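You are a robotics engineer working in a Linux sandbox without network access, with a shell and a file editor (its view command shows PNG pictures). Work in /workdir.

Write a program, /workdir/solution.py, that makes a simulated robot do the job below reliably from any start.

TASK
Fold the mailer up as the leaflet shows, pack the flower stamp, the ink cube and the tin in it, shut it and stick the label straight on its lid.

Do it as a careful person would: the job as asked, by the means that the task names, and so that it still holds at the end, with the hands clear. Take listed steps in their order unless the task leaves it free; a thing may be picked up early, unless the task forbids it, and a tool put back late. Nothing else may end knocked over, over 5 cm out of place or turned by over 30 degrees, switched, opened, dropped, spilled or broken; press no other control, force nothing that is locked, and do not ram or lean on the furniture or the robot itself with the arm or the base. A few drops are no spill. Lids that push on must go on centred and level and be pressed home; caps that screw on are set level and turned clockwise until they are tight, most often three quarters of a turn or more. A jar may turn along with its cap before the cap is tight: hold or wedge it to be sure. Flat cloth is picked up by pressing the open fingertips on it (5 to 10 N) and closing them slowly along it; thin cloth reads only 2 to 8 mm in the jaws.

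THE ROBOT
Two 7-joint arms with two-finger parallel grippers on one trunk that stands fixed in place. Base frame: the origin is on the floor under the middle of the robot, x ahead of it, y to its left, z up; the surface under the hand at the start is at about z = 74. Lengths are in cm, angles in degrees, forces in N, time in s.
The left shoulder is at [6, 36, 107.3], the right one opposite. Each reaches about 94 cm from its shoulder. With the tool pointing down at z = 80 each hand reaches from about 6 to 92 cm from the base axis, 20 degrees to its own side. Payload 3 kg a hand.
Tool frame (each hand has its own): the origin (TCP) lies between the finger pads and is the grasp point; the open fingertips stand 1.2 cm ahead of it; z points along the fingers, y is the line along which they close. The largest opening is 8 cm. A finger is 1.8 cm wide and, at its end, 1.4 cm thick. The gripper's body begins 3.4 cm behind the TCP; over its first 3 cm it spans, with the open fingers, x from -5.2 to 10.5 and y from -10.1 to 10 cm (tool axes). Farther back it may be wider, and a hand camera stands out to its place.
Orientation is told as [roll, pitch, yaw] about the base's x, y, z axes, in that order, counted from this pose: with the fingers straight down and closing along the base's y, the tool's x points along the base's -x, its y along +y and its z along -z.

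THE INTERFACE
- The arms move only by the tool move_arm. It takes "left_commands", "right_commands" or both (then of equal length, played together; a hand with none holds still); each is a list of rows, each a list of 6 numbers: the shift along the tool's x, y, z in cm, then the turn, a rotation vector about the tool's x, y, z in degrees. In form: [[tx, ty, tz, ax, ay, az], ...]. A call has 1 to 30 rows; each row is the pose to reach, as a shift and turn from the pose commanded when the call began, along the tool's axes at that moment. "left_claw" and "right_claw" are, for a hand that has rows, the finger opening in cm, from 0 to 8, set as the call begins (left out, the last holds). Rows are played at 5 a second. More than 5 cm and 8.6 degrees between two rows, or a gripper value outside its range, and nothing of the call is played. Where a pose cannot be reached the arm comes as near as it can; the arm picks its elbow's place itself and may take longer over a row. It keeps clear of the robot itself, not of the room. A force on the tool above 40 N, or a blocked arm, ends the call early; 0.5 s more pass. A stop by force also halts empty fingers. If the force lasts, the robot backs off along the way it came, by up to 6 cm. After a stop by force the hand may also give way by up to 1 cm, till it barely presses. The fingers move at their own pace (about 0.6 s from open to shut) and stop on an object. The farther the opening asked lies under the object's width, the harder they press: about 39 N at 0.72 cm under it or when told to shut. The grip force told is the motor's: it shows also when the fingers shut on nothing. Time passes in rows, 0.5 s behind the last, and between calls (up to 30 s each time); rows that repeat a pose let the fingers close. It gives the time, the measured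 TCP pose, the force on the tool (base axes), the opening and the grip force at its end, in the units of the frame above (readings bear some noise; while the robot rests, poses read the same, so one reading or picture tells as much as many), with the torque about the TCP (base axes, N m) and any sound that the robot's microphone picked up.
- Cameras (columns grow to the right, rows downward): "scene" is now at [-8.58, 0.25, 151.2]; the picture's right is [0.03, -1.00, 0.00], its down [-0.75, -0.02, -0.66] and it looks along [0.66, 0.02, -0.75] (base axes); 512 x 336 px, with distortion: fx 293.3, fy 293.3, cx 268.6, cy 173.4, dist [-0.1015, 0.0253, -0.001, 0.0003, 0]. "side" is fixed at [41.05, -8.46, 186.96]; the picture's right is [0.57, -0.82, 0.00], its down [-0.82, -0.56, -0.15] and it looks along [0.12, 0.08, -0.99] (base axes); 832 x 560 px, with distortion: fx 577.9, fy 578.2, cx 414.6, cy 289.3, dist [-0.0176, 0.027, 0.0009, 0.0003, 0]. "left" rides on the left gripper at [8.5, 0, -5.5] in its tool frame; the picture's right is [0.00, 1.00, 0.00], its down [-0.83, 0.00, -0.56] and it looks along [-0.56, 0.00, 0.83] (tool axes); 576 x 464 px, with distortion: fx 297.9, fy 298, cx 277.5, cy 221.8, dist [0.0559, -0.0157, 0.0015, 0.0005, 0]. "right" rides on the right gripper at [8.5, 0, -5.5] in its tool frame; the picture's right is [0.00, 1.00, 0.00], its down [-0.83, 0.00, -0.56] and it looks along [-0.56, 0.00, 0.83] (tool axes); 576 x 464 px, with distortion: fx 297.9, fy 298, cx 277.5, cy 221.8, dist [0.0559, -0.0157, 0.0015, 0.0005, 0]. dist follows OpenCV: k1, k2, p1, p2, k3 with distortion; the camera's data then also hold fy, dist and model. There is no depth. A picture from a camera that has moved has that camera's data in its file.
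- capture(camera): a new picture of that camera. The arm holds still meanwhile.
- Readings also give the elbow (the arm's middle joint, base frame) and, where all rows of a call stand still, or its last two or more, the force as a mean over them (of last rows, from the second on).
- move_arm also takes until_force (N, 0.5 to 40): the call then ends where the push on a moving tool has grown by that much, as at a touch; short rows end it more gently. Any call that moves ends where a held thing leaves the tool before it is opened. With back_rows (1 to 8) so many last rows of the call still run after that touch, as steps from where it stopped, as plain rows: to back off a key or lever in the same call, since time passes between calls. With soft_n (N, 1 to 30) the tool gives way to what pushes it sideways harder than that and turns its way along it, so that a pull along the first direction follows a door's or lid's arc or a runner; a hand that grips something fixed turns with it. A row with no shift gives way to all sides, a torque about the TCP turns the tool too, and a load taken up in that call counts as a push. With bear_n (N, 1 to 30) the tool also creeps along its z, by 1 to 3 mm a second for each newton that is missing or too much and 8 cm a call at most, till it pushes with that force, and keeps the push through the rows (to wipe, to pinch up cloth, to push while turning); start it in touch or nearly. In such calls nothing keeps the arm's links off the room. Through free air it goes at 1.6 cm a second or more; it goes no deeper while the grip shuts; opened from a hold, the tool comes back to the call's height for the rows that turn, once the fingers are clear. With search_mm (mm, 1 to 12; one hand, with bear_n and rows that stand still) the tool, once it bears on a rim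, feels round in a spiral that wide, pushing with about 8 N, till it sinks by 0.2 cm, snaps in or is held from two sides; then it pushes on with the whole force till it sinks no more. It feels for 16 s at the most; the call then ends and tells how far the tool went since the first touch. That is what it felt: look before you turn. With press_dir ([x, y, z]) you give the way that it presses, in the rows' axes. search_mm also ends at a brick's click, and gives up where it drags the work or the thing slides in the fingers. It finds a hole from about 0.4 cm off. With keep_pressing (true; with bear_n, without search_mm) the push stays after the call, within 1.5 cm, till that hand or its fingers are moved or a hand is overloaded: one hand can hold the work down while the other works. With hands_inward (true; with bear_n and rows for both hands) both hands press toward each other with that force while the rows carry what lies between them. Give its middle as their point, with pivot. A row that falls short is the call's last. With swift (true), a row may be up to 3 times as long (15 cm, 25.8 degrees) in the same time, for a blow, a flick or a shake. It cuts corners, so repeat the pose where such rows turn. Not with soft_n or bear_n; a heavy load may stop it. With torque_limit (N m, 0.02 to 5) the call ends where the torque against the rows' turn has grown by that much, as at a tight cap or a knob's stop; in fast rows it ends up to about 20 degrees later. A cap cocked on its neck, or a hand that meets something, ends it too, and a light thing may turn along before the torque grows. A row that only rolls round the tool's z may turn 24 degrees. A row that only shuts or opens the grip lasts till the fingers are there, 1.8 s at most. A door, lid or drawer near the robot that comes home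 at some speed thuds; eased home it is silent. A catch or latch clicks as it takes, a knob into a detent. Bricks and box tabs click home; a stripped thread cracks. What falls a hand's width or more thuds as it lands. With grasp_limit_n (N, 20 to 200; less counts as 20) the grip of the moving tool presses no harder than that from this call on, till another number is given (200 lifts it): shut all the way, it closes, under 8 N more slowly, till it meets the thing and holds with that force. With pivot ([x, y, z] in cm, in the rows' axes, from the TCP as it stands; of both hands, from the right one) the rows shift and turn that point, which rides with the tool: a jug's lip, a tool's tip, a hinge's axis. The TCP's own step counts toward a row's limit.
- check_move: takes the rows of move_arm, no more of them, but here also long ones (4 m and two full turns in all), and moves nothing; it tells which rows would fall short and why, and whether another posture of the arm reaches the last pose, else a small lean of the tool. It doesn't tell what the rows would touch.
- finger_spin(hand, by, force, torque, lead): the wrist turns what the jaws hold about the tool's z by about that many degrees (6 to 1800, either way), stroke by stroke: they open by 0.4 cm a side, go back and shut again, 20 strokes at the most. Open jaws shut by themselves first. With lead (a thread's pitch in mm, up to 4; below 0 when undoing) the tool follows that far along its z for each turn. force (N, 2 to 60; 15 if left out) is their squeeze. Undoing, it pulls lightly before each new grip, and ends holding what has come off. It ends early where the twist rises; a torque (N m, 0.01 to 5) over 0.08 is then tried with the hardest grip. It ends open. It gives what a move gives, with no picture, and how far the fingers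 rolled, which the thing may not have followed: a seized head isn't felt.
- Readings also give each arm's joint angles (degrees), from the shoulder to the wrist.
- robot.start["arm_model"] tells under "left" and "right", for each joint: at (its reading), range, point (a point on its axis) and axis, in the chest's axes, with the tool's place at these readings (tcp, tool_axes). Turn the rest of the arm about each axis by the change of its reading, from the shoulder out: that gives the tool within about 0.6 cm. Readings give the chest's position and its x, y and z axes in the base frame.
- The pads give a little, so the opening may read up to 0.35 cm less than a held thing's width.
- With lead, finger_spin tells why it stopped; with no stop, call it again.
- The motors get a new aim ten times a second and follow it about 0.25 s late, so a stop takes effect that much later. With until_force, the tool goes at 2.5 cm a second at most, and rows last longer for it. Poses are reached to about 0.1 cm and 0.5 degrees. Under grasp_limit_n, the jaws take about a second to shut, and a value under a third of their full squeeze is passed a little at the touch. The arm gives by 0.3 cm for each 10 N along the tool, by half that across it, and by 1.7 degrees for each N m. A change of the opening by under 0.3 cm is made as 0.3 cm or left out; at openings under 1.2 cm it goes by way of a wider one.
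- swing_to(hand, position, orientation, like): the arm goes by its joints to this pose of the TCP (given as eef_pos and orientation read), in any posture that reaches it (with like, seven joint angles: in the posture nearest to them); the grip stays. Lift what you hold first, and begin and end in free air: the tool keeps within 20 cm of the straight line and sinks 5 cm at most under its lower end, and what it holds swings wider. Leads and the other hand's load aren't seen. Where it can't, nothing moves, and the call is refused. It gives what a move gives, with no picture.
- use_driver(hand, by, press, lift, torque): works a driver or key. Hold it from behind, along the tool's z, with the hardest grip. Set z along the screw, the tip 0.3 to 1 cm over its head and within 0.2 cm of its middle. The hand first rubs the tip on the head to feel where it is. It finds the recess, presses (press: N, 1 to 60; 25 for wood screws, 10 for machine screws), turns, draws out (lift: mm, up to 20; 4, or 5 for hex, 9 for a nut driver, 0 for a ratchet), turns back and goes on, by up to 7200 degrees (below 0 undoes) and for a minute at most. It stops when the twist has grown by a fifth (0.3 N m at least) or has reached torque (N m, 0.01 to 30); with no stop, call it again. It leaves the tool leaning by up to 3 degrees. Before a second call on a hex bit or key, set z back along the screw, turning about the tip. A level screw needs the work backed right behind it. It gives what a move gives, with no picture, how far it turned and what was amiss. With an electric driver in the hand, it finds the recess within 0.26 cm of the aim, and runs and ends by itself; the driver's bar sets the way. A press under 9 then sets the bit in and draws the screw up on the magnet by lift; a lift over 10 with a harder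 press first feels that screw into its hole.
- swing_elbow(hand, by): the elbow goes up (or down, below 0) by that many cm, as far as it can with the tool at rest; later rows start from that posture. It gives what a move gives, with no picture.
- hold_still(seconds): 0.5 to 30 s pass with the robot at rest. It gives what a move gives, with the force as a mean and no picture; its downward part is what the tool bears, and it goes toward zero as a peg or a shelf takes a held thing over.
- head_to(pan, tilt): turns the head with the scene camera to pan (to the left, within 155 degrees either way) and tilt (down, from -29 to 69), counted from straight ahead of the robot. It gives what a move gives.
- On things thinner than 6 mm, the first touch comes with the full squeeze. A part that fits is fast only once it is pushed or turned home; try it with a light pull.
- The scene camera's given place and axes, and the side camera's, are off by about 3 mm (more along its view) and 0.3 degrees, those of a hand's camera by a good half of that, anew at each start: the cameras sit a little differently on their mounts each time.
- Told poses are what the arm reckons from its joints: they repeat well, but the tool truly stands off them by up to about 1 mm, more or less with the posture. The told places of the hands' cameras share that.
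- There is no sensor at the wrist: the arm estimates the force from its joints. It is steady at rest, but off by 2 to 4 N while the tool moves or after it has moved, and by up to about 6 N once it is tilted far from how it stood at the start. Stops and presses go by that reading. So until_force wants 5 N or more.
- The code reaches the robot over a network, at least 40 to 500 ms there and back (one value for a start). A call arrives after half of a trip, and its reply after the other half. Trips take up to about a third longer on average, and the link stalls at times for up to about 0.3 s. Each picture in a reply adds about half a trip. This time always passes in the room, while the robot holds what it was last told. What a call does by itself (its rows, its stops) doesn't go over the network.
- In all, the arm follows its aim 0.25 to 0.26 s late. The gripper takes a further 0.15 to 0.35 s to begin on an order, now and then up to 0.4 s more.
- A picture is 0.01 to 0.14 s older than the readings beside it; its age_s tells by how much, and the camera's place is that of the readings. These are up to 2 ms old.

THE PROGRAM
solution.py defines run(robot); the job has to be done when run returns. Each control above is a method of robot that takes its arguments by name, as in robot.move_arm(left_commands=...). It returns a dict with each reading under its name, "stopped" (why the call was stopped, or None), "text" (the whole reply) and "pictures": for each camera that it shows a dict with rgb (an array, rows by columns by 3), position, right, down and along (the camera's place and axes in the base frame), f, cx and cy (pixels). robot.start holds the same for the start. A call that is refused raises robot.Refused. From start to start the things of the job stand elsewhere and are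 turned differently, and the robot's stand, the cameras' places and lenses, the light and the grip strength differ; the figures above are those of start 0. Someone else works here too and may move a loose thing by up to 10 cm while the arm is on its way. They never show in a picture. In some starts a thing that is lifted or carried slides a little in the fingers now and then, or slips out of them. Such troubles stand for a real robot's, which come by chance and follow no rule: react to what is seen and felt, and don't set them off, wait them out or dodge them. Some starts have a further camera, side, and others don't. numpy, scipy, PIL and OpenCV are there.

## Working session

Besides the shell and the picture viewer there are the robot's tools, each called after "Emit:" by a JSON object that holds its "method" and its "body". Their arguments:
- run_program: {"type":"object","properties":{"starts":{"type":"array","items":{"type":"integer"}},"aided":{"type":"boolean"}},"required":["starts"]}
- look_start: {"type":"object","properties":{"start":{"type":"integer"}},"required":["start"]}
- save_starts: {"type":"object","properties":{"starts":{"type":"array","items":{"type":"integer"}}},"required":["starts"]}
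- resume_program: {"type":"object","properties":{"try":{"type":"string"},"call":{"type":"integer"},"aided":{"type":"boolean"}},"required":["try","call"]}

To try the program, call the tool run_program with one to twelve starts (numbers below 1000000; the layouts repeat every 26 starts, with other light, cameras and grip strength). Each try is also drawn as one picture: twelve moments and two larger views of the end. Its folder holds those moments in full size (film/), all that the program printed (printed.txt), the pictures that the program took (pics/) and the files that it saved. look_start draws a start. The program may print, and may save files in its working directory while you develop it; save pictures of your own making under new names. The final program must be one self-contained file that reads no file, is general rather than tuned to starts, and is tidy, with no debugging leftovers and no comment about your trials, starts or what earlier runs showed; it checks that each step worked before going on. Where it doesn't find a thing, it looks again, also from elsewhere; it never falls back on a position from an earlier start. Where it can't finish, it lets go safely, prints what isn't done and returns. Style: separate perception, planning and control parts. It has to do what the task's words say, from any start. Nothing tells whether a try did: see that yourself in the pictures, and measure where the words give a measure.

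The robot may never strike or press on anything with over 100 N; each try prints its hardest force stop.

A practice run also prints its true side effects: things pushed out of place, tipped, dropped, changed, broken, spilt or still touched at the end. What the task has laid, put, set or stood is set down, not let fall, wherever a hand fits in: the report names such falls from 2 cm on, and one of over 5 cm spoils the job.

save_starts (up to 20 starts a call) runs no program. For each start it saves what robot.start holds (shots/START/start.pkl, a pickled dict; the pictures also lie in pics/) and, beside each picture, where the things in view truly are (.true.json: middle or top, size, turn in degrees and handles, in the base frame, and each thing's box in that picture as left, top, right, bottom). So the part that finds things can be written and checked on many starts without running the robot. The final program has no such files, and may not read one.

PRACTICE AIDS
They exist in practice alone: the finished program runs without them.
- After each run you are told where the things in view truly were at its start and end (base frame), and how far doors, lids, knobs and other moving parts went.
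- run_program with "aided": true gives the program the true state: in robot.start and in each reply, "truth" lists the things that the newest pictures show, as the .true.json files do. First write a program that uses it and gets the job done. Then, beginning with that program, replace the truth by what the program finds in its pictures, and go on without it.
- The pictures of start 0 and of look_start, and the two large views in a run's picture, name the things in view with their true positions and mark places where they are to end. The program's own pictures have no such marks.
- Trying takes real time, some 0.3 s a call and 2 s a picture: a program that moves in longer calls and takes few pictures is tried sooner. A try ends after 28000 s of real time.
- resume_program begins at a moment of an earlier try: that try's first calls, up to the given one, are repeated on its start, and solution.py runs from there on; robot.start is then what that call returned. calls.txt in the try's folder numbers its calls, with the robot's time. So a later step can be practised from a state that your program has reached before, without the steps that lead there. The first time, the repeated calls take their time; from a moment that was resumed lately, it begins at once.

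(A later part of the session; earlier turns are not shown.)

```bash
cd /workdir; cat src/a_geo.py src/b_blank.py
```

```text
import re
from collections import namedtuple
from contextlib import suppress

import numpy as np
import cv2
from scipy.optimize import least_squares
from scipy.spatial.transform import Rotation
import pickle, traceback  #DEV
np.set_printoptions(precision=2, suppress=True, linewidth=200)  #DEV
_log = open('log.txt', 'w'); _print = print  #DEV
def print(*a): _print(*a, file=_log, flush=True)  #DEV


class Trouble(Exception):
    """A step could not be done."""


# ---------------------------------------------------------------------------
# Geometry
# ---------------------------------------------------------------------------

X, Y, Z = np.eye(3)
TOOL_DOWN = np.diag([-1.0, 1.0, -1.0])
OUTWARD = {'left': 1.0, 'right': -1.0}      # along the base's y
OTHER = {'left': 'right', 'right': 'left'}
SHOULDER = {'left': np.array([6.0, 36.0]), 'right': np.array([6.0, -36.0])}
TIP = 1.2                   # from the TCP to the fingertips
PALM = 3.4                  # from the TCP back to the gripper's body
FINGER = 0.9                # half a finger's width
THICK = 1.4                 # a finger's thickness at its end


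def vec(*v):
    return np.array(v, float)


def unit(v):
    return np.asarray(v, float) / np.linalg.norm(v)


def turn(axis, degrees):
    return Rotation.from_rotvec(unit(axis) * np.radians(degrees)).as_matrix()


def heading(v):
    return np.degrees(np.arctan2(v[1], v[0]))


def wrapped(degrees, middle=0.0, period=360.0):
    return (degrees - middle + period / 2) % period - period / 2 + middle


def steps(a, b, most):
    """Evenly spaced values after a, up to b."""
    return np.linspace(a, b, int(np.ceil(abs(b - a) / most)) + 1)[1:]


class Pose:
    def __init__(self, p=(0, 0, 0), R=None):
        self.p = np.array(p, float)
        self.R = np.eye(3) if R is None else R

    def __matmul__(self, other):
        if isinstance(other, Pose):
            return Pose(self.p + self.R @ other.p, self.R @ other.R)
        return np.asarray(other, float) @ self.R.T + self.p

    def inverse(self):
        return Pose(-self.R.T @ self.p, self.R.T)

    def shifted(self, v):
        return Pose(self.p + v, self.R)

    def backed(self, distance):
        return self.shifted(-distance * self.R[:, 2])

    def turned(self, point, axis, degrees):
        G = turn(axis, degrees)
        return Pose(point + G @ (self.p - point), G @ self.R)

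    def near(self, other, distance, degrees):
        return np.linalg.norm(self.p - other.p) < distance and abs(wrapped(self.yaw - other.yaw)) < degrees

    @property
    def yaw(self):
        return heading(self.R[:, 0])


def flat_pose(x, y, z, yaw):
    return Pose((x, y, z), turn(Z, yaw))


def tool(point, camera, lean=(0, 0), at=(0, 0, 0)):
    """Tool pose with its fingers down and its camera toward `camera`, leant by `lean` (degrees
    toward x and y) and placed so that the tool's point `at` lies on `point`."""
    R = turn(Z, heading(camera) - 180) @ TOOL_DOWN
    R = Rotation.from_rotvec(np.radians([-lean[1], lean[0], 0])).as_matrix() @ R
    return Pose(np.asarray(point, float) - R @ np.asarray(at, float), R)


def standing(pose, opening, height):
    """The pose, raised or lowered till the lowest corner of its fingertips is at that height."""
    corners = [(x, y, TIP) for x in (-FINGER, FINGER) for y in (-opening / 2 - THICK, opening / 2 + THICK)]
    return pose.shifted((height - (pose @ corners)[:, 2].min()) * Z)


def lean_of(R):
    """The rotation vector by which a tool leans from pointing down."""
    axis = np.cross(-Z, R[:, 2])
    size = np.linalg.norm(axis)
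    return axis / max(size, 1e-9) * np.arctan2(size, -R[2, 2])


def lean_and_yaw(R, hand):
    """Splits a tool's turn into a lean and a yaw within that wrist's range."""
    lean = lean_of(R)
    upright = Rotation.from_rotvec(-lean).as_matrix() @ R @ TOOL_DOWN
    return lean, wrapped(heading(upright[:, 0]), -90 * OUTWARD[hand])


def righted(pose, share):
    """The pose with that share of its lean taken out."""
    return Pose(pose.p, Rotation.from_rotvec(-share * lean_of(pose.R)).as_matrix() @ pose.R)


def turn_between(a, b, hand):
    """Lean and yaw at a, and their changes on the way to b."""
    (lean_a, yaw_a), (lean_b, yaw_b) = lean_and_yaw(a.R, hand), lean_and_yaw(b.R, hand)
    short_way = wrapped(yaw_b - yaw_a)
    return lean_a, yaw_a, lean_b - lean_a, short_way if abs(short_way) < 20 else yaw_b - yaw_a


def between(a, b, share, hand):
    lean, yaw, more_lean, more_yaw = turn_between(a, b, hand)
    R = Rotation.from_rotvec(lean + more_lean * share).as_matrix() @ turn(Z, yaw + more_yaw * share) @ TOOL_DOWN
    return Pose(a.p + (b.p - a.p) * share, R)


def rows_needed(a, b, hand, step, swing):
    _, _, more_lean, more_yaw = turn_between(a, b, hand)
    angle = 1.05 * np.hypot(np.degrees(np.linalg.norm(more_lean)), more_yaw)
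    return max(1, int(np.ceil(max(np.linalg.norm(b.p - a.p) / step, angle / swing) - 1e-6)))


# ---------------------------------------------------------------------------
# The blank. Its frame: origin under the middle of the base, x to the right, y toward the lid.
# ---------------------------------------------------------------------------

CARD = 0.15                 # thickness
DEPTH = 5.85                # from the middle to the front and back creases
WIDTH = 8.58                # from the middle to the side creases
HEIGHT = 6.2
SIDE_TOP = 6.37             # the top of a finished side wall
FRONT = 6.12                # the front wall's height
TUCK = 5.76                 # the tuck flap's length
EAR_X, WING_X = 8.35, 7.74
FLAP_EDGE = 21.35
FRONT_CREASE, BACK_CREASE = vec(0, -DEPTH, CARD / 2), vec(0, DEPTH, CARD / 2)


def make_panels():
    """name -> (parent, point on the crease, axis of folding, outline on the flat blank)"""
    def mirrored(outline):
        return [(-x, y) for x, y in outline[::-1]]

    def whole(half):
        return half + mirrored(half)

    panels = {
        'base': (None, None, None, whole([(WIDTH, -DEPTH), (WIDTH, DEPTH)])),
        'front': ('base', (0, -DEPTH), (-1, 0),
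                  whole([(0.5, -11.1), (0.95, -11.55), (1.05, -11.97), (EAR_X, -11.97), (EAR_X, -DEPTH)])),
        'back': ('base', (0, DEPTH), (1, 0), whole([(EAR_X, DEPTH), (EAR_X, 12.05)])),
        'lid': ('back', (0, 12.05), (1, 0), whole([(WING_X, 12.05), (WING_X, 23.51)])),
        'tuck': ('lid', (0, 23.51), (1, 0),
                 whole([(7.38, 23.51), (7.38, 26.9), (7.1, 28.05), (6.3, 28.95), (5.1, 29.27)]))}
    ear = [(EAR_X, 5.97), (13.5, 5.97), (13.8, 6.3), (13.8, 10.2), (11.2, 11.7), (EAR_X, 11.9)]
    side = {
        'outer': ('base', WIDTH, [(WIDTH, -5.9), (14.8, -5.9), (14.8, 5.9), (WIDTH, 5.9)]),
        'top': ('outer', 14.8, [(14.8, -5.62), (15.27, -5.62), (15.27, 5.62), (14.8, 5.62)]),
        'inner': ('top', 15.27, [(15.27, -5.62), (21.35, -5.28), (21.35, 5.28), (15.27, 5.62)]),
        'front ear': ('front', EAR_X, [(x, -y) for x, y in ear[::-1]]),
        'back ear': ('back', EAR_X, ear),
        'wing': ('lid', WING_X, [(WING_X, 12.2), (9.0, 12.55), (10.5, 13.45), (12.0, 15.0), (13.2, 17.15),
                                 (13.2, 21.1), (WING_X, 23.05)])}
    for hand, sign in (('right', 1), ('left', -1)):
        for name, (parent, x, outline) in side.items():
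            panels[f'{hand} {name}'] = (f'{hand} {parent}' if parent in side else parent, (sign * x, 0), (0, -sign),
                                        outline if sign > 0 else mirrored(outline))
    return panels


PANELS = make_panels()


def panel_poses(angles):
    poses = {'base': Pose()}
    for name, (parent, point, axis, _) in PANELS.items():
        if parent:
            poses[name] = poses[parent] @ Pose().turned(vec(*point, CARD / 2), vec(*axis, 0), angles.get(name, 0.0))
    return poses


def panel_outlines(angles):
    return {name: pose @ [(x, y, CARD / 2) for x, y in PANELS[name][3]] for name, pose in panel_poses(angles).items()}


def on_panel(angles, name, x, y, inside=0.0):
    """Where a point of the flat blank, `inside` over a panel's middle plane, is with these folds."""
    return panel_poses(angles)[name] @ vec(x, y, CARD / 2 + inside)
```

```bash
cd /workdir; cat src/bd_poses.py
```

```text
# ---------------------------------------------------------------------------
# Planning: poses of the hands, in the blank's frame unless they are given a thing's pose
# ---------------------------------------------------------------------------

SIDE = {'left': -1.0, 'right': 1.0}         # along the blank's x, as it lies for the work
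EAR_OPENING = 6.0
FLAP = 6.3                                  # from a side flap's edge to the crease that it is lifted round
PINCH, DEEP_PINCH = 1.2, 2.4                # from the inner wall's edge to the TCP
LID_TOP = HEIGHT + 0.2
LABEL_LEAN = 52                             # as flat as the table lets the hand lie
LABEL_X = 2.0                               # the leaflet shows the label this far right of the lid's middle
PEEL_BAR = -1.35                            # where the label leaves the feeder, from the label's middle
LABEL_POSTURES = (('left', (60, 55, -4, 75, -65, 35, 15), (64, 20, -9, 135, -100, 33, 58)),     # at the feeder, over the lid
                  ('right', (20, 22, -20, 138, 140, 28, -60), (47, 19, 3, 138, -105, 35, -123)),
                  ('right', (5, 20, 0, 140, -135, 30, -110), (47, 19, 3, 138, -105, 35, -123)))
Grasp = namedtuple('Grasp', 'strain hand skew pinching laying')
Item = namedtuple('Item', 'width height period place')      # period: degrees between two grips that are alike
ITEMS = {'flower stamp': Item(5.0, 1.8, 180, (2.2, -3.05)),
         'ink cube': Item(3.4, 1.8, 90, (-3.1, -3.05)),
         'tin': Item(4.4, 1.7, 10, (-0.8, 1.35))}


def looking(target, camera, height, slant):
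    """A pose that high over the target from which the hand camera sees it at that slant."""
    return tool(target + ((height + 5.5) * np.tan(np.radians(slant)) - 8.5) * unit(camera) + height * Z, camera)


def side_views(box):
    """For both hands, a way to where their cameras see the whole mailer."""
    return {hand: [looking(box @ (0, 4, 0), sign * Y, 28, 38)] for hand, sign in OUTWARD.items()}


def waiting_pose(box, hand, like):
    """A pose in free air on the hand's own side of the blank, turned as `like` is."""
    camera = turn(Z, lean_and_yaw(box.R @ like.R, hand)[1]) @ -X
    place = vec(np.clip(box.p[0], 48, 56), box.p[1] + 29 * OUTWARD[hand], box.p[2] + 22)
    return box.inverse() @ tool(place, camera)


def board_hold(board):
    """Fingertips between the things on the board."""
    spot = max(board @ [(0, y, 1) for y in (-4.2, 4.2)], key=lambda spot: np.linalg.norm(spot[:2] - SHOULDER['left']))
    return tool(spot, max((sign * board.R[:, 1] for sign in (1, -1)), key=lambda v: v @ vec(-0.5, 1, 0)), at=(0, 0, TIP))


def edge_ways(on_edge, length, beyond, floor, last):
    """Three ways for a fingertip that presses on a flat panel's edge: up with that edge, round behind the
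    panel when it has sprung back, and over till the panel is folded by `last`."""
    def on_arc(angle, radius, under=0.0):
        a = np.radians(angle)
        return on_edge(radius * np.cos(a) - beyond, floor + radius * np.sin(a) - under)

    up = [on_arc(a, length - np.interp(a, [0, 8, 25, 45, 64], [0.35, 0.35, 0.5, 0.5, 0.35])) for a in steps(0, 64, 4)]
    behind = [on_arc(62, length + 1), on_arc(35, length + 1.5), on_arc(15, length + 1.2), on_arc(15, length + 0.7, 0.9)]
    over = [on_arc(a, np.interp(a, [70, 100], [length, length - 1.2]), np.interp(a, [15, 25, 70, 100], [0.9, 1.2, 1.2, 0]))
            for a in steps(10, last, 7)]
    return up + up[-1:] * 5, behind, over


def front_lift(box):
    """For the flat blank as it lies: the hand that lifts the front wall, the other hand's hold on the base, and
    on_edge(out, height), which puts the lifting fingertip that far from the crease and that high."""
    worker = 'right' if box.R[1, 1] > -0.05 else 'left'
    outward, ahead, _ = box.R.T @ (OUTWARD[worker] * Y)
    x = 5.0 * np.sign(outward) if abs(outward) > 0.5 else -3.0 * np.sign(box.R[0, 0])
    hold = standing(tool((x - 4.5 * outward, 3.4, 0), Y, (-14 * outward, 30), at=(FINGER, 0, TIP)), 0, CARD + 1)

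    def on_edge(out, height):
        lean = np.interp(out, [1.0, 4.0], [17, 0]) * vec(outward, min(1.3 * ahead, 0))
        pose = tool((x, -DEPTH - out, height), -Y, lean, at=(-FINGER, 0, TIP))
        return pose.shifted(-THICK * abs(np.sin(np.radians(lean[0]))) * Z)

    return worker, hold, on_edge


def front_grip(lean):
    """Pinches the front wall and holds it upright."""
    return tool((5.0, -DEPTH, HEIGHT - 1.2), X, (lean, 0))


def carried_base(grip, angle):
    """The grip on the front wall, with the base folded up from the back wall by that angle."""
    return grip.turned(FRONT_CREASE, X, 0.7 * angle).turned(BACK_CREASE, X, -angle)


def back_hold():
    return standing(tool((-9.0, 11.5, 0), Y, (-3, 33), at=(FINGER, 0, TIP)), 0, CARD + 1)


def flap_hold(hand):
    """On the left the hand keeps off the lid's wing, on the right it keeps off the feeder."""
    s = SIDE[hand]
    return standing(tool((-18.5 if hand == 'left' else 17.0, -1.0, 0), s * X, (s * 12, 0), at=(FINGER, 0, TIP)), 5.5, CARD + 1)


def front_push(angle, opening):
    """The outside of a finger against the front wall. Open jaws keep the hand off the back wall."""
    a = np.radians(angle)
    radius, under = np.interp(angle, [70, 100], [FRONT, 5.0]), np.interp(angle, [70, 100], [1.1, 0])
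    return tool((4.0, -DEPTH - radius * np.cos(a), radius * np.sin(a) - under + CARD), X, (10, 0),
                at=(0, -opening / 2 - THICK, TIP))


def behind_tuck(angle):
    """Fingers behind the far end of the back wall, lid and tuck flap, while these are still in one plane."""
    a = np.radians(angle)
    return tool((3.0, DEPTH + 23.4 * np.cos(a), 23.4 * np.sin(a) - 2.6), Y, (0, np.interp(angle, [55, 85], [0, 48])),
                at=(-FINGER, 0, TIP))


def back_push(angle):
    point = on_panel({'back': angle}, 'back', 3.0, DEPTH + 5.3, -CARD / 2)
    return tool(point, Y, (0, np.interp(angle, [86, 148], [48, 5])), at=(-FINGER, 0, TIP))


def ear_push(hand, wall, angle):
    """A finger behind an ear that is folded by `angle`. At the back the hand leans past the lid's wing.
    The finger first slides toward the crease: else it tips the wall over till the ear's edge jams on the flap."""
    s, name = SIDE[hand], f'{hand} {wall} ear'

    def along(*values):
        return np.interp(angle, [-16, 0, 25, 50, 70, 95, 125, 150], values)

    if wall == 'back':
        skew, radius = along(93, 93, 86, 74, 62, 52, 38, 20), along(5.1, 5.1, 4.7, 4.3, 4.2, 4.2, 4.4, 4.6)
        outward, ahead = along(28, 28, 31, 33, 34, 34, 29, 14), along(-5, 1, 3, 0, -2, -3, -6, -10)
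    else:
        skew, radius = along(-38, -36, -30, -24, -18, -12, -10, -10), along(4.4, 4.4, 3.8, 3.5, 3.8, 4.3, 4.6, 4.7)
        outward, ahead = along(6, 6, 8, 10, 10, 12, 14, 15), along(-6, -6, -6, -4, -2, 0, 2, 4)
    panel = panel_poses({wall: along(84, 84, 84, 84, 84, 84, 82, 79), name: angle})[name]
    point = panel @ vec(s * (EAR_X + radius), (1 if wall == 'back' else -1) * (DEPTH + 2.4), 0)
    pose = tool((*point[:2], 2.4), turn(Z, s * skew) @ -Y, (s * outward, ahead), at=(0, -s * EAR_OPENING / 2, TIP))
    inward = unit(panel.R[:, 2] * (1, 1, 0))
    return pose.shifted(-FINGER * abs(inward @ pose.R[:, 0]) * inward)


def behind_wing(hand, angle):
    """A finger behind the lid's flat wing, with the back wall at that angle."""
    s = SIDE[hand]
    point = on_panel({'back': angle}, f'{hand} wing', s * 11.8, 19.5, -CARD / 2)
    return tool(point, s * X, (s * 35, 0), at=(0, -s * 4.0, TIP))


def before_front(hand, gap, height=4.2):
    s = SIDE[hand]
    return tool((s * 7.0, -DEPTH - gap, height), -Y, at=(-FINGER, -s * EAR_OPENING / 2, TIP))


def wall_finger(hand, out, height, opening=0.0, lean=0.0, across=THICK):
    """Jaws across a side wall, with the corner of the fingertips that lies `across` inward of the
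    inner pad at that distance from the middle and that height."""
    s = SIDE[hand]
    return tool((s * out, -1.0, height), -Y, (s * lean, 0), at=(0, s * (opening / 2 + across), TIP))


def behind_side(hand, out, height, opening, lean=0.0):
    """Jaws across a side wall, the outer pad against its outside."""
    return wall_finger(hand, out + CARD / 2, height, opening, lean, -opening)


def side_push(hand, angle):
    a = np.radians(angle)
    return behind_side(hand, WIDTH + 5.3 * np.cos(a), 5.3 * np.sin(a), 5.0, 40)


def inner_grip(hand, angle, depth):
    """Pinches a side's inner wall that far from its edge, with the outer wall raised by that angle (from 4 on)."""
    def inner_wall(outer):
        folds = {f'{hand} outer': outer, f'{hand} top': 6, f'{hand} inner': 80 - 0.8 * (outer - 4)}
        return panel_poses(folds)[f'{hand} inner']

    grip = tool(inner_wall(4) @ vec(SIDE[hand] * (FLAP_EDGE - depth), -1.0, CARD / 2), -Y)
    return inner_wall(angle) @ inner_wall(4).inverse() @ grip


def unbending_way(hand):
    """A deep pinch on the inner wall that turns it from sloping outward to past upright, and presses the outer wall down."""
    def grip(outer, slope):
        folds = {f'{hand} outer': outer, f'{hand} inner': slope - outer}
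        return tool(on_panel(folds, f'{hand} inner', s * (FLAP_EDGE - DEEP_PINCH), -1.0), -Y, (s * (90 - slope), 0))

    s = SIDE[hand]
    return [grip(outer, slope) for outer, slope in np.linspace((28, 48), (5, 100), 10)]


def wall_hold(hand):
    """Fingertips over the top of a finished side wall, the hand turned clear of the lid's wing."""
    s = SIDE[hand]
    outward = turn(Z, -s * 15) @ (s * X)
    return tool((s * (WIDTH - 0.235), -3.8, SIDE_TOP + 1), outward, 38 * outward[:2], at=(FINGER, 0, TIP))


def off_wall(hand):
    """On the way from that hold. A hand that went on leaning would fold its arm up against the shoulder."""
    return righted(wall_hold(hand).shifted(vec(SIDE[hand] * 6, 0, 4)), 0.55)


def top_at(place, name, board):
    """The point over that place where a thing's top is, standing on the board or on the table."""
    on_board = np.all(abs((board.inverse() @ vec(*place[:2], 0))[:2]) < np.divide(BOARD_SIZE, 2))
    return vec(*place[:2], (BOARD_TOP if on_board else TABLE) + ITEMS[name].height)


def searching_pose(near, box):
    """The left hand's camera over a point, with the hand within reach and clear of the upright lid."""
    pose = looking(near, vec(-0.6, 0.8, 0), 24, 26)
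    return pose.shifted(vec(max(46 - pose.p[0], 0), max(box.p[1] + 22 - pose.p[1], 0), 0))


def item_grip(name, item):
    """The left hand's grip on a thing. Close to its shoulder the arm reaches only with the hand leaning outward."""
    outward = (item.p - (*SHOULDER['left'], 0)) * (1, 1, 0)
    lean = np.clip(2.5 * (31.5 - np.linalg.norm(outward)), 0, 20)
    facing = outward if lean > 0 else vec(-0.8, 0.6, 0)
    camera = max((turn(Z, item.yaw + 90 + a) @ X for a in range(0, 360, ITEMS[name].period)), key=lambda v: v @ facing)
    return tool(item.p - 1.1 * Z, camera, lean * unit(outward)[:2], at=(0, 0, TIP))


def beside_box(height):
    """From here a hand passes in front of the lid's wing into the box."""
    return tool((-25.5, -3.5, height), -Y, at=(0, 0, TIP))


def in_box(name):
    """Holds a thing over its place, as low as the walls let the hand come. At the back it leans off the lid."""
    x, y = ITEMS[name].place
    return tool((x, y, 2.2), -Y, (0, -9), at=(0, 0, TIP)) if y > 0 else tool((x, y, 1.95), -Y, at=(0, 0, TIP))


def over_base(point):
    return abs(point[0]) < WIDTH and abs(point[1]) < DEPTH


def wing_push(hand, angle):
    """A finger behind a wing of the upright lid, which gives way a little."""
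    s, a = SIDE[hand], np.radians(angle)
    give = np.interp(angle, [0, 20, 50, 90, 120, 150], [0, 0.8, 0.6, 0, -0.4, -1.0])
    radius = np.interp(angle, [0, 60, 90, 120], [4.3, 4.3, 4.6, 4.3])
    point = vec(s * (WING_X + radius * np.cos(a)), DEPTH - radius * np.sin(a) - give, HEIGHT + 5.5)
    return tool(point, -Y, (s * 75, 0), at=(FINGER * np.interp(angle, [70, 110], [1, -1]), -s * THICK, TIP))


def on_tuck(hand, lid, tuck, lean, along, across):
    """Shut jaws on the tuck flap, `along` from its crease. The fingertips touch it `across` ahead of their middle."""
    s = SIDE[hand]
    point = on_panel({'back': 90, 'lid': lid, 'tuck': tuck}, 'tuck', s * 3.3, 23.51 + along, -CARD / 2)
    return tool(point, s * X, (0, -lean), at=(0, -s * across, TIP))


def tuck_ways(hand):
    """Four ways. The first tilts the lid, the second brings the fingertips onto the tuck flap's edge, the third
    folds the flap by pushing that edge toward the lid's hinge. The last lowers the lid and leads the flap inside
    the front wall: a finger's tip holds the flap in while its shoulder bears on the crease."""
    creasing = (22, 13, 13), (17, 28, 16), (12, 45, 16), (9, 62, 16), (8, 80, 16), (9, 97, 16)
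    lowering = ((15, 108, 10, 3.9), (20, 112, -5, 3.8), (30, 113, -20, 3.7), (38, 113, -13, 3.6), (46, 114, -7, 3.4),
                (54, 116, -2, 3.2), (60, 116, 0, 3.0), (66, 112, 0, 2.8), (73, 103, 0, 2.7))
    return ([on_tuck(hand, lid, max(lid / 5, 0), 0, TUCK - 1, -THICK) for lid in steps(-21, 27, 6)],
            [on_tuck(hand, 24, 4, 8, TUCK, -0.35)],
            [on_tuck(hand, *fold, TUCK, -0.35) for fold in creasing],
            [on_tuck(hand, *fold, THICK).shifted(0.25 * Y) for fold in lowering])


def before_tuck(hand, lid, tuck):
    """A finger's side before the edge of a tuck flap that has stayed outside."""
    s = SIDE[hand]
    edge = on_panel({'back': 90, 'lid': lid, 'tuck': tuck}, 'tuck', s * 3.3, 23.51 + TUCK)
    return tool(edge + vec(0, -1.5, -1.5), s * X, (0, 12), at=(0, -s * THICK, TIP))


def on_lid(hand, angle):
    s = SIDE[hand]
    point = on_panel({'back': 90, 'lid': angle}, 'lid', s * 6.6, 20.0, -CARD / 2)
    return tool(point, s * X, (s * 28, 0), at=(FINGER, s * THICK, TIP))


def over_label(point, skew):
    """Jaws on a label that runs along y, leaning toward its near end and turned sideways in their own plane by `skew`."""
    pose = tool(point, -X, (0, -LABEL_LEAN), at=(0, 0, TIP))
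    return pose.turned(np.asarray(point, float), pose.R[:, 1], skew)


def label_pinch(label, skew, height, along=-2.6):
    return label @ over_label((0, along, height), skew)


def label_peel(label, skew, length):
    """Holds the label's free end with that length peeled off the feeder."""
    slope = np.radians(np.interp(length, [0, 2], [38, 52]))
    return label_pinch(label, skew, (1.6 + length) * np.sin(slope), PEEL_BAR + length - (1.6 + length) * np.cos(slope))


def label_laid(skew, height):
    """Holds the label's near end that high over the lid, while its far end stays on its place."""
    reach = np.sqrt(6.7 ** 2 - (1.08 * height) ** 2)
    return over_label((LABEL_X, 4.0 - reach, LID_TOP + height), skew)


def label_swings(label, box, skew):
    """The poses in free air to which the arm is swung: before the feeder and over the lid."""
    return label_pinch(label, skew, 14, -4.6), box @ label_laid(skew, 6).shifted(8 * Z)


def label_grasps(limbs, label, box):
    """The ways to take the label and to lay it, those that strain the arm least first."""
    def rated(skew, hand, pinching, laying):
        at_feeder, over_lid = label_swings(label, box, skew)
        poses = ((at_feeder, pinching), (label_peel(label, skew, 0), pinching),
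                 (over_lid, laying), (box @ label_laid(skew, 2).shifted(-3 * Y), laying))
        strain = max(limbs[hand].strain(pose, like) for pose, like in poses)
        return Grasp(strain + 0.014 * abs(skew) + 0.1 * (hand == 'right'), hand, skew, pinching, laying)

    return sorted(rated(skew, *posture) for skew in (0, -14, 14) for posture in LABEL_POSTURES)


def label_pin(hand):
    return standing(tool((LABEL_X, 2.0, 0), Y, (SIDE[hand] * 8, 20), at=(FINGER, 0, TIP)), 0, LID_TOP + 1)
```

```bash
cd /workdir; cat src/c_ctrl.py src/d_truth.py src/z_run.py
```

```text
# ---------------------------------------------------------------------------
# Control: the arms
# ---------------------------------------------------------------------------

class Arms:
    """Both arms, moved through poses given in the base frame."""

    def __init__(self, robot):
        self.robot = robot
        self.reading = robot.start
        self.calls = 0  #DEV
        self.clicks = 0
        self.adrift = set()     # hands whose aim was read under load, and is to be read anew in free air
        self.pressing = {}      # hand -> the force with which it holds the work down
        self.aim = {hand: self.pose(hand) for hand in OUTWARD}
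        self.limbs = {hand: Limb(robot.start, hand) for hand in OUTWARD}

    def pose(self, hand):
        R = Rotation.from_euler('xyz', self.reading[f'{hand}_orientation'], degrees=True).as_matrix()
        return Pose(self.reading[f'{hand}_eef_pos'], R @ TOOL_DOWN)

    def opening(self, hand):
        return self.reading[f'{hand}_gripper_width']

    def joints(self, hand):
        return self.reading[f'{hand}_joint angles']

    def gripping(self, hand):
        return self.reading[f'{hand}_finger_force'] > 10

    def force(self, hand):
        return np.array(self.reading[f'{hand}_wrist_force'])

    def move(self, ways, claws=None, step=4.5, swing=8.0, loaded=False, **options):
        """Plays hand -> list of poses, the n-th poses of both hands reached together. Ends early, and returns why,
        at a touch that was asked for ('touch', or 'knock' if it was hard) or, `loaded`, where the load is 'lost'."""
        count = max(len(way) for way in ways.values())
        goals = [{hand: way[min(k, len(way) - 1)] for hand, way in ways.items()} for k in range(count)]
        rows, jolts = self._rows(goals, step, swing), 0
        for hand in ways:
            self.pressing.pop(hand, None)
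        while rows:
            if getattr(self, 'hook', 0) and len(rows) > self.chunk and not options: self._play(rows[:self.chunk], claws or {}, options); self.hook(list(ways)[0]); rows = rows[self.chunk:]; continue  #DEV
            done, stop = self._play(rows[:30], claws or {}, options)
            getattr(self, 'hook', 0) and self.hook(list(ways)[0])  #DEV
            if stop in ('jolt', 'knock'):       # an overload ends the other hand's push as well
                for hand, force in list(self.pressing.items()):
                    self.hold_down(hand, force)
            if stop in ('touch', 'knock') or (stop == 'lost' and loaded):
                return stop
            jolts += stop is not None
            if stop == 'short' or jolts > 2:
                raise Trouble('a move was cut short')
            rows = self._rows(rows[done:], min(step, 2.5), swing) if stop else rows[done:]
        return None

    def _rows(self, goals, step, swing):
        rows, now = [], dict(self.aim)
        for goal in goals:
            n = max(rows_needed(now[hand], goal[hand], hand, step, swing) for hand in goal)
            rows += [{hand: between(now[hand], goal[hand], (i + 1) / n, hand) for hand in goal} for i in range(n)]
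            now.update(goal)
        return rows

    def _play(self, rows, claws, options):
        """One call. Returns how many rows are done, and what stopped it, if anything."""
        call = dict(options)
        for hand in rows[0]:
            shifts = [self.aim[hand].inverse() @ row[hand] for row in rows]
            call[f'{hand}_commands'] = [[*map(float, s.p), *map(float, Rotation.from_matrix(s.R).as_rotvec(degrees=True))]
                                        for s in shifts]
            if hand in claws:
                call[f'{hand}_claw'] = float(claws[hand])
        self.reading = self.robot.move_arm(**call)
        self.calls += 1  #DEV
        text, stopped = self.reading['text'], self.reading['stopped']
        extra = [l for l in text.split('\n') if not l.startswith(('t:', 'left_', 'right_', 'chest', 'head pan', 'left joints allow', 'right joints allow', 'stops so far', 'hardest press')) and 'as was asked' not in l]  #DEV
        extra += [l for l in text.split('\n') if l not in extra and any(w in l.lower() for w in ('click', 'sound', 'hear', 'thud'))]  #DEV
        if extra: print('   >>', self.reading['t'], f'c{self.calls}', [e.replace('the force on the tool passed its limit at', '').replace('(the readings are from after the stop)', '').replace('the commanded pose is now the measured one', '')[:170] for e in extra])  #DEV
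        self.clicks += sum(line.count('click') for line in text.splitlines() if line.startswith('heard'))
        short = 'out of reach' in text
        for hand in rows[0]:
            far = np.linalg.norm(rows[-1][hand].p - self.aim[hand].p) > 2
            self.aim[hand] = rows[-1][hand]
            if stopped or short or 'bear_n' in options:
                self.aim[hand] = self.pose(hand)
                self.adrift.add(hand)
            elif hand in self.adrift and far and np.linalg.norm(self.force(hand)) < 6:
                self.aim[hand] = self.pose(hand)
                self.adrift.remove(hand)
            e = self.aim[hand].inverse() @ self.pose(hand); a = np.degrees(Rotation.from_matrix(e.R).magnitude())  #DEV
            if (np.linalg.norm(e.p) > 0.3 or a > 1.5) and np.linalg.norm(self.force(hand)) < 6 and hand not in self.adrift: print(f'   off {hand[0]} c{self.calls}', self.pose(hand).p - self.aim[hand].p, f'{a:.1f}', np.int32(self.reading[hand + '_joint angles']))  #DEV
        if short or not stopped:
            return len(rows), 'short' if short else None
        row = re.search(r'stopped in row (\d+)', text)
        done = min(int(row.group(1)) if row else len(rows), len(rows)) - 1
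        if 'left the tool' in text:
            return done, 'lost'
        if 'until_force' in options:
            return done, 'knock' if 'passed its limit' in text else 'touch'
        return done, 'jolt'

    def go(self, hand, *poses, claw=None, **options):
        return self.move({hand: list(poses)}, None if claw is None else {hand: claw}, **options)

    def shift(self, hand, v, **options):
        return self.go(hand, self.aim[hand].shifted(v), **options)

    def grip(self, hand, opening, **options):
        self.go(hand, self.aim[hand], claw=opening, **options)

    def swing(self, hand, pose, like):
        """Goes to a pose in free air, in the posture nearest to these joint angles. Returns whether it could."""
        angles = Rotation.from_matrix(pose.R @ TOOL_DOWN).as_euler('xyz', degrees=True)
        try:
            self.reading = self.robot.swing_to(hand=hand, position=pose.p.tolist(), orientation=angles.tolist(),
                                               like=[float(angle) for angle in like])
        except self.robot.Refused:
            print('   refused', traceback.format_exc()[-300:])  #DEV
            return False
        self.calls += 1  #DEV
        type(self.robot).__name__ == 'Mock' or print('   swung', self.reading['t'], hand[0], self.reading['stopped'], np.int32(like), np.int32(self.reading[hand + '_joint angles']))  #DEV
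        self.aim[hand] = self.pose(hand)
        return not self.reading['stopped']

    def picture(self, camera):
        reply = self.robot.capture(camera=camera)
        self.calls += 1; self.shot = reply  #DEV
        return reply['pictures'][camera]

    def turn_head(self, pan, tilt):
        self.reading = self.robot.head_to(pan=pan, tilt=tilt)
        self.calls += 1  #DEV

    def wait(self, seconds):
        self.reading = self.robot.hold_still(seconds=seconds)
        self.calls += 1  #DEV

    def set_elbow(self, hand, spread):
        """In free air, gives an arm the posture to begin a step from. Left to itself, the elbow drifts. Spread far out,
        it keeps the wrist bent and away from the other arm."""
        if type(self.robot).__name__ == 'Mock': spread = self.robot.segment(hand, spread)  #DEV
        limb, now = self.limbs[hand], self.joints(hand)
        joints = limb.posture(self.aim[hand], spread)
        (_, height, _), (_, height_now, spread_now) = limb.forward(joints), limb.forward(now)
        change = abs(joints - now)
        if change.max() < 10:
            return
        if min(spread, spread_now) > 12 and change[[2, 4]].max() < 90:
            self.reading = self.robot.swing_elbow(hand=hand, by=float(height - height_now))
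            self.calls += 1; type(self.robot).__name__ == 'Mock' or print('   elbow', hand[0], f"{spread_now:.0f} {spread} {limb.forward(self.reading[hand + '_joint angles'])[2]:.0f}", self.pose(hand).p - self.aim[hand].p)  #DEV
        else:
            self.swing(hand, self.aim[hand], joints)

    def touch_down(self, hand, depth=1.4):
        """From a centimetre over a surface, lowers the hand ever more slowly. Returns whether it touched."""
        over, drops = self.aim[hand], [0.3, 0.5, 0.65, *np.arange(0.75, depth, 0.04)]
        for _ in range(3):
            stop = self.go(hand, *[over.shifted(-drop * Z) for drop in drops], until_force=5)
            if stop != 'knock':
                return stop is not None
            self.go(hand, over)     # the hand has given way, so its height tells nothing
        raise Trouble(f'the {hand} hand could not touch down gently')

    def bear(self, hand, force, rows, **options):
        """Pushes straight down with that force for so many rows."""
        down = [float(v) for v in self.aim[hand].R.T @ -Z]
        self.go(hand, *[self.aim[hand]] * rows, bear_n=force, press_dir=down, **options)

    def hold_down(self, hand, force):
        self.aim[hand] = self.pose(hand)
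        self.bear(hand, force, 4, keep_pressing=True)
        self.pressing[hand] = force

    def press_down(self, hand, force):
        """Lowers the fingertips onto what lies a centimetre under them and leaves them pressing."""
        if not self.touch_down(hand, 1.8):
            raise Trouble(f'the {hand} hand felt nothing under it')
        self.hold_down(hand, force)

    def lift_off(self, hand):
        self.shift(hand, 3 * Z)
        self.aim[hand] = self.pose(hand)


NAMES = {'front wall': 'front', 'back wall': 'back', 'lid': 'lid', 'tuck flap': 'tuck'}
for _h in ('left', 'right'):
    for _a, _b in (('outer wall', 'outer'), ('wall top', 'top'), ('inner wall', 'inner'), ('front ear', 'front ear'), ('back ear', 'back ear'), ('lid wing', 'wing')): NAMES[f'{_h} {_a}'] = f'{_h} {_b}'
def things(r):
    t = r.get('truth') or []
    if isinstance(t, dict): t = t['things']
    return {x['name']: x for x in t}
def short(n): return {'front': 'F', 'back': 'B'}.get(n) or (n if ' ' not in n else n[0].upper() + ''.join(w[0] for w in n.split()[1:]))
class Dev:
    seen = {}
    def mock(self): return type(self.arms.robot).__name__ in ('Mock', 'Rec')
    def true_box(self):
        m = self.arms.robot.T['mailer'] if self.mock() else things(self.arms.reading)['mailer']
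        return flat_pose(*m['centre'][:2], 74, m['yaw'])
    def true_item(self, name):
        if not self.mock():
            for t in (things(self.arms.robot.start), things(self.arms.reading)): self.known = {**getattr(self, 'known', {}), **t}
        t = self.arms.robot.T[name] if self.mock() else self.known[name]
        return flat_pose(*t['centre'][:2], t['centre'][2] if name == 'label' else t.get('foot_top_z', (0, 74.9))[1], t['yaw'])
    def true_angles(self):
        for n, t in things(self.arms.reading).items():
            if n[7:] in NAMES: self.seen[NAMES[n[7:]]] = t['now']
        return self.seen
    def trace(self, tag, hand=None):
        if self.mock(): self.arms.robot.mark(tag, hand); return
        r = self.arms.reading; T = things(r); m = T.get('mailer'); self.true_angles()
        guess = ''
        for n, k, sg in (('front wall', 'front ear', -1), ('back wall', 'back ear', 1)):
            for h in ('right', 'left'):
                e = T.get(f'mailer {h} {k}')
                if m and e and 'mailer ' + n not in T and abs(e['now']) < 4:
                    q = flat_pose(*m['centre'], m['yaw']).inverse() @ e['centre']; guess += f" {n[0]}~{np.degrees(np.arctan2(q[2], sg * q[1] - DEPTH)):.0f}"; break
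        if m and T.get('mailer tuck flap', {}).get('now', 0) > 15:
            P = flat_pose(*m['centre'][:2], 74, m['yaw']).inverse(); guess += ' tk' + str((P @ T['mailer tuck flap']['centre'])[1:]) + (f" tip{(P @ (self.arms.pose(hand) @ vec(0, -SIDE[hand] * THICK, TIP)))[1:]}" if hand else '')
        if getattr(self, 'items', 0): guess = ' '.join(f"{n[:3]}{(self.box.inverse() @ T[n]['centre']).round(1)}/{T[n]['tilt']}/{wrapped(T[n]['yaw'] - self.box.yaw):.0f}" for n in ('tin', 'ink cube', 'flower stamp', 'label') if n in T and n in self.items); m = None; T = {}
        print(f"{r['t']:.0f} {tag}:{guess}", m and f"({m['centre'][0]},{m['centre'][1]},{m['centre'][2] - 74:.1f} {m['yaw']:.0f} {m['tilt']})", ' '.join(f"{short(v)}={T['mailer ' + k]['now']:.0f}" for k, v in NAMES.items() if 'mailer ' + k in T and abs(T['mailer ' + k]['now']) > 1.5),
              *([] if hand is None else [f"| {hand[0]} p={(self.box.inverse() @ self.arms.pose(hand)).p} F={(self.box.R.T @ self.arms.force(hand)).round(1)} w={self.arms.opening(hand)}" + (f" H={self.arms.force(OTHER[hand])[2]:.0f}" if abs(self.arms.force(OTHER[hand])[2]) > 4 else '') + f" q={np.array(r[hand + '_joint angles']).astype(int)}"]))
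    def report(self):
        print('   TROUBLE', [l.strip().split(', in ')[-1] if 'line' in l else l for l in traceback.format_exc().split('\n') if 'line' in l or 'Error' in l or 'Trouble:' in l], [np.int32(self.arms.reading[k + "_joint angles"]).tolist() for k in ("left", "right")])
    shots = 0
    def keep(self, cam):
        r = self.arms.shot; self.shots += 1
        pickle.dump(dict(pic=r['pictures'][cam], truth=r.get('truth'), box=self.box and (self.box.p, self.box.R), angles=dict(self.angles), true_angles=dict(self.seen), correction=(self.correction.p, self.correction.R)), open(f'v{self.shots:02d}_{cam}.pkl', 'wb'))
    def pretend(self):
        self.box = self.true_box(); self.label = self.true_item('label'); self.board = self.true_item('project board')
        self.room = Room(*find_table_span(View(self.arms.robot.start['pictures']['scene'])), self.board, self.label) if 'scene' in self.arms.robot.start.get('pictures', {}) else None
    def compare(self, free=()):
        T = things(self.arms.shot)
        if 'mailer' not in T: return print('   look', self.shots, self.box.p[:2], f'{self.box.yaw:.1f}', {short(n): round(self.angles[n]) for n in free})
        m = T['mailer']; true = flat_pose(*m['centre'][:2], 74, m['yaw']); e = true.inverse() @ self.box
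        for n, t in T.items():
            if n[7:] in NAMES: self.seen[NAMES[n[7:]]] = t['now']
        print('   look', self.shots, 'err', e.p[:2], f'{e.yaw:.1f}', ' '.join(f"{short(n)}={self.angles[n]:.0f}/{self.seen.get(n, -99):.0f}" for n in free))
        if np.linalg.norm(e.p) > 0.45 or abs(e.yaw) > 2: print('   BAD LOOK')
    def compare_item(self, name, item):
        t = things(self.arms.shot).get(name)
        print('   see', self.shots, name, item and (t and ((item.p[:2] - t['centre'][:2]), round(wrapped(item.yaw - t['yaw'], 0, 90), 1)) or item.p), '' if item else t)
    def snap(self, cam, name):
        if self.mock(): return
        self.arms.picture(cam); self.keep(cam); print('   snap', self.shots, name)
    def save(self, stage):
        if self.room is None: return
        f = lambda P: [*P.p.round(3).tolist(), *Rotation.from_matrix(P.R).as_rotvec().round(6).tolist()]
        open('states.txt', 'a').write(repr((self.arms.calls, stage[:30], dict(box=f(self.box), board=f(self.board), label=f(self.label), correction=f(self.correction), span=(float(self.room.edge), float(self.room.leaflet)), angles={k: round(float(v), 1) for k, v in self.angles.items()}, pressing=self.arms.pressing))) + '\n')
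    def restore(self, calls, state):
        g = lambda v: Pose(v[:3], Rotation.from_rotvec(v[3:]).as_matrix())
        self.box, self.board, self.label, self.correction = (g(state[k]) for k in ('box', 'board', 'label', 'correction'))
        self.room = Room(*state['span'], self.board, self.label); self.angles = state['angles']; self.arms.pressing = state['pressing']; self.arms.calls = calls
    def verbose(self, chunk=30):
        self.arms.chunk = chunk; self.arms.hook = chunk and (lambda hand: self.trace(f'  c{self.arms.calls}', hand))


def run(robot):
    job = Job(robot)
    if job.mock(): robot.job, robot.outlines = job, mailer_outlines
    try:
        stages = STAGES[None]
        m = robot.T['mailer'] if job.mock() else things(robot.start).get('mailer')
        for n, c in CENTRES.items():
            if m and np.hypot(*np.subtract(m['centre'][:2], c[:2])) < 0.3 and abs(m['yaw'] - c[2]) < 2: stages = STAGES.get(n, stages)
        if not job.mock() and robot.start['t'] > 1: stages = STAGES[min((k for k in STAGES if type(k) is float), key=lambda k: abs(k - robot.start['t']))]
        for stage in stages:
            job.mock() or print('==', stage[:30], 'call', job.arms.calls)
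            job.mock() or job.save(stage)
            exec(stage[1:], globals(), dict(job=job)) if stage[0] == '!' else eval('job.' + stage + ('' if stage.endswith(')') else '()'))
    except Exception:
        job.report()
    job.mock() or print('== end call', job.arms.calls)
```

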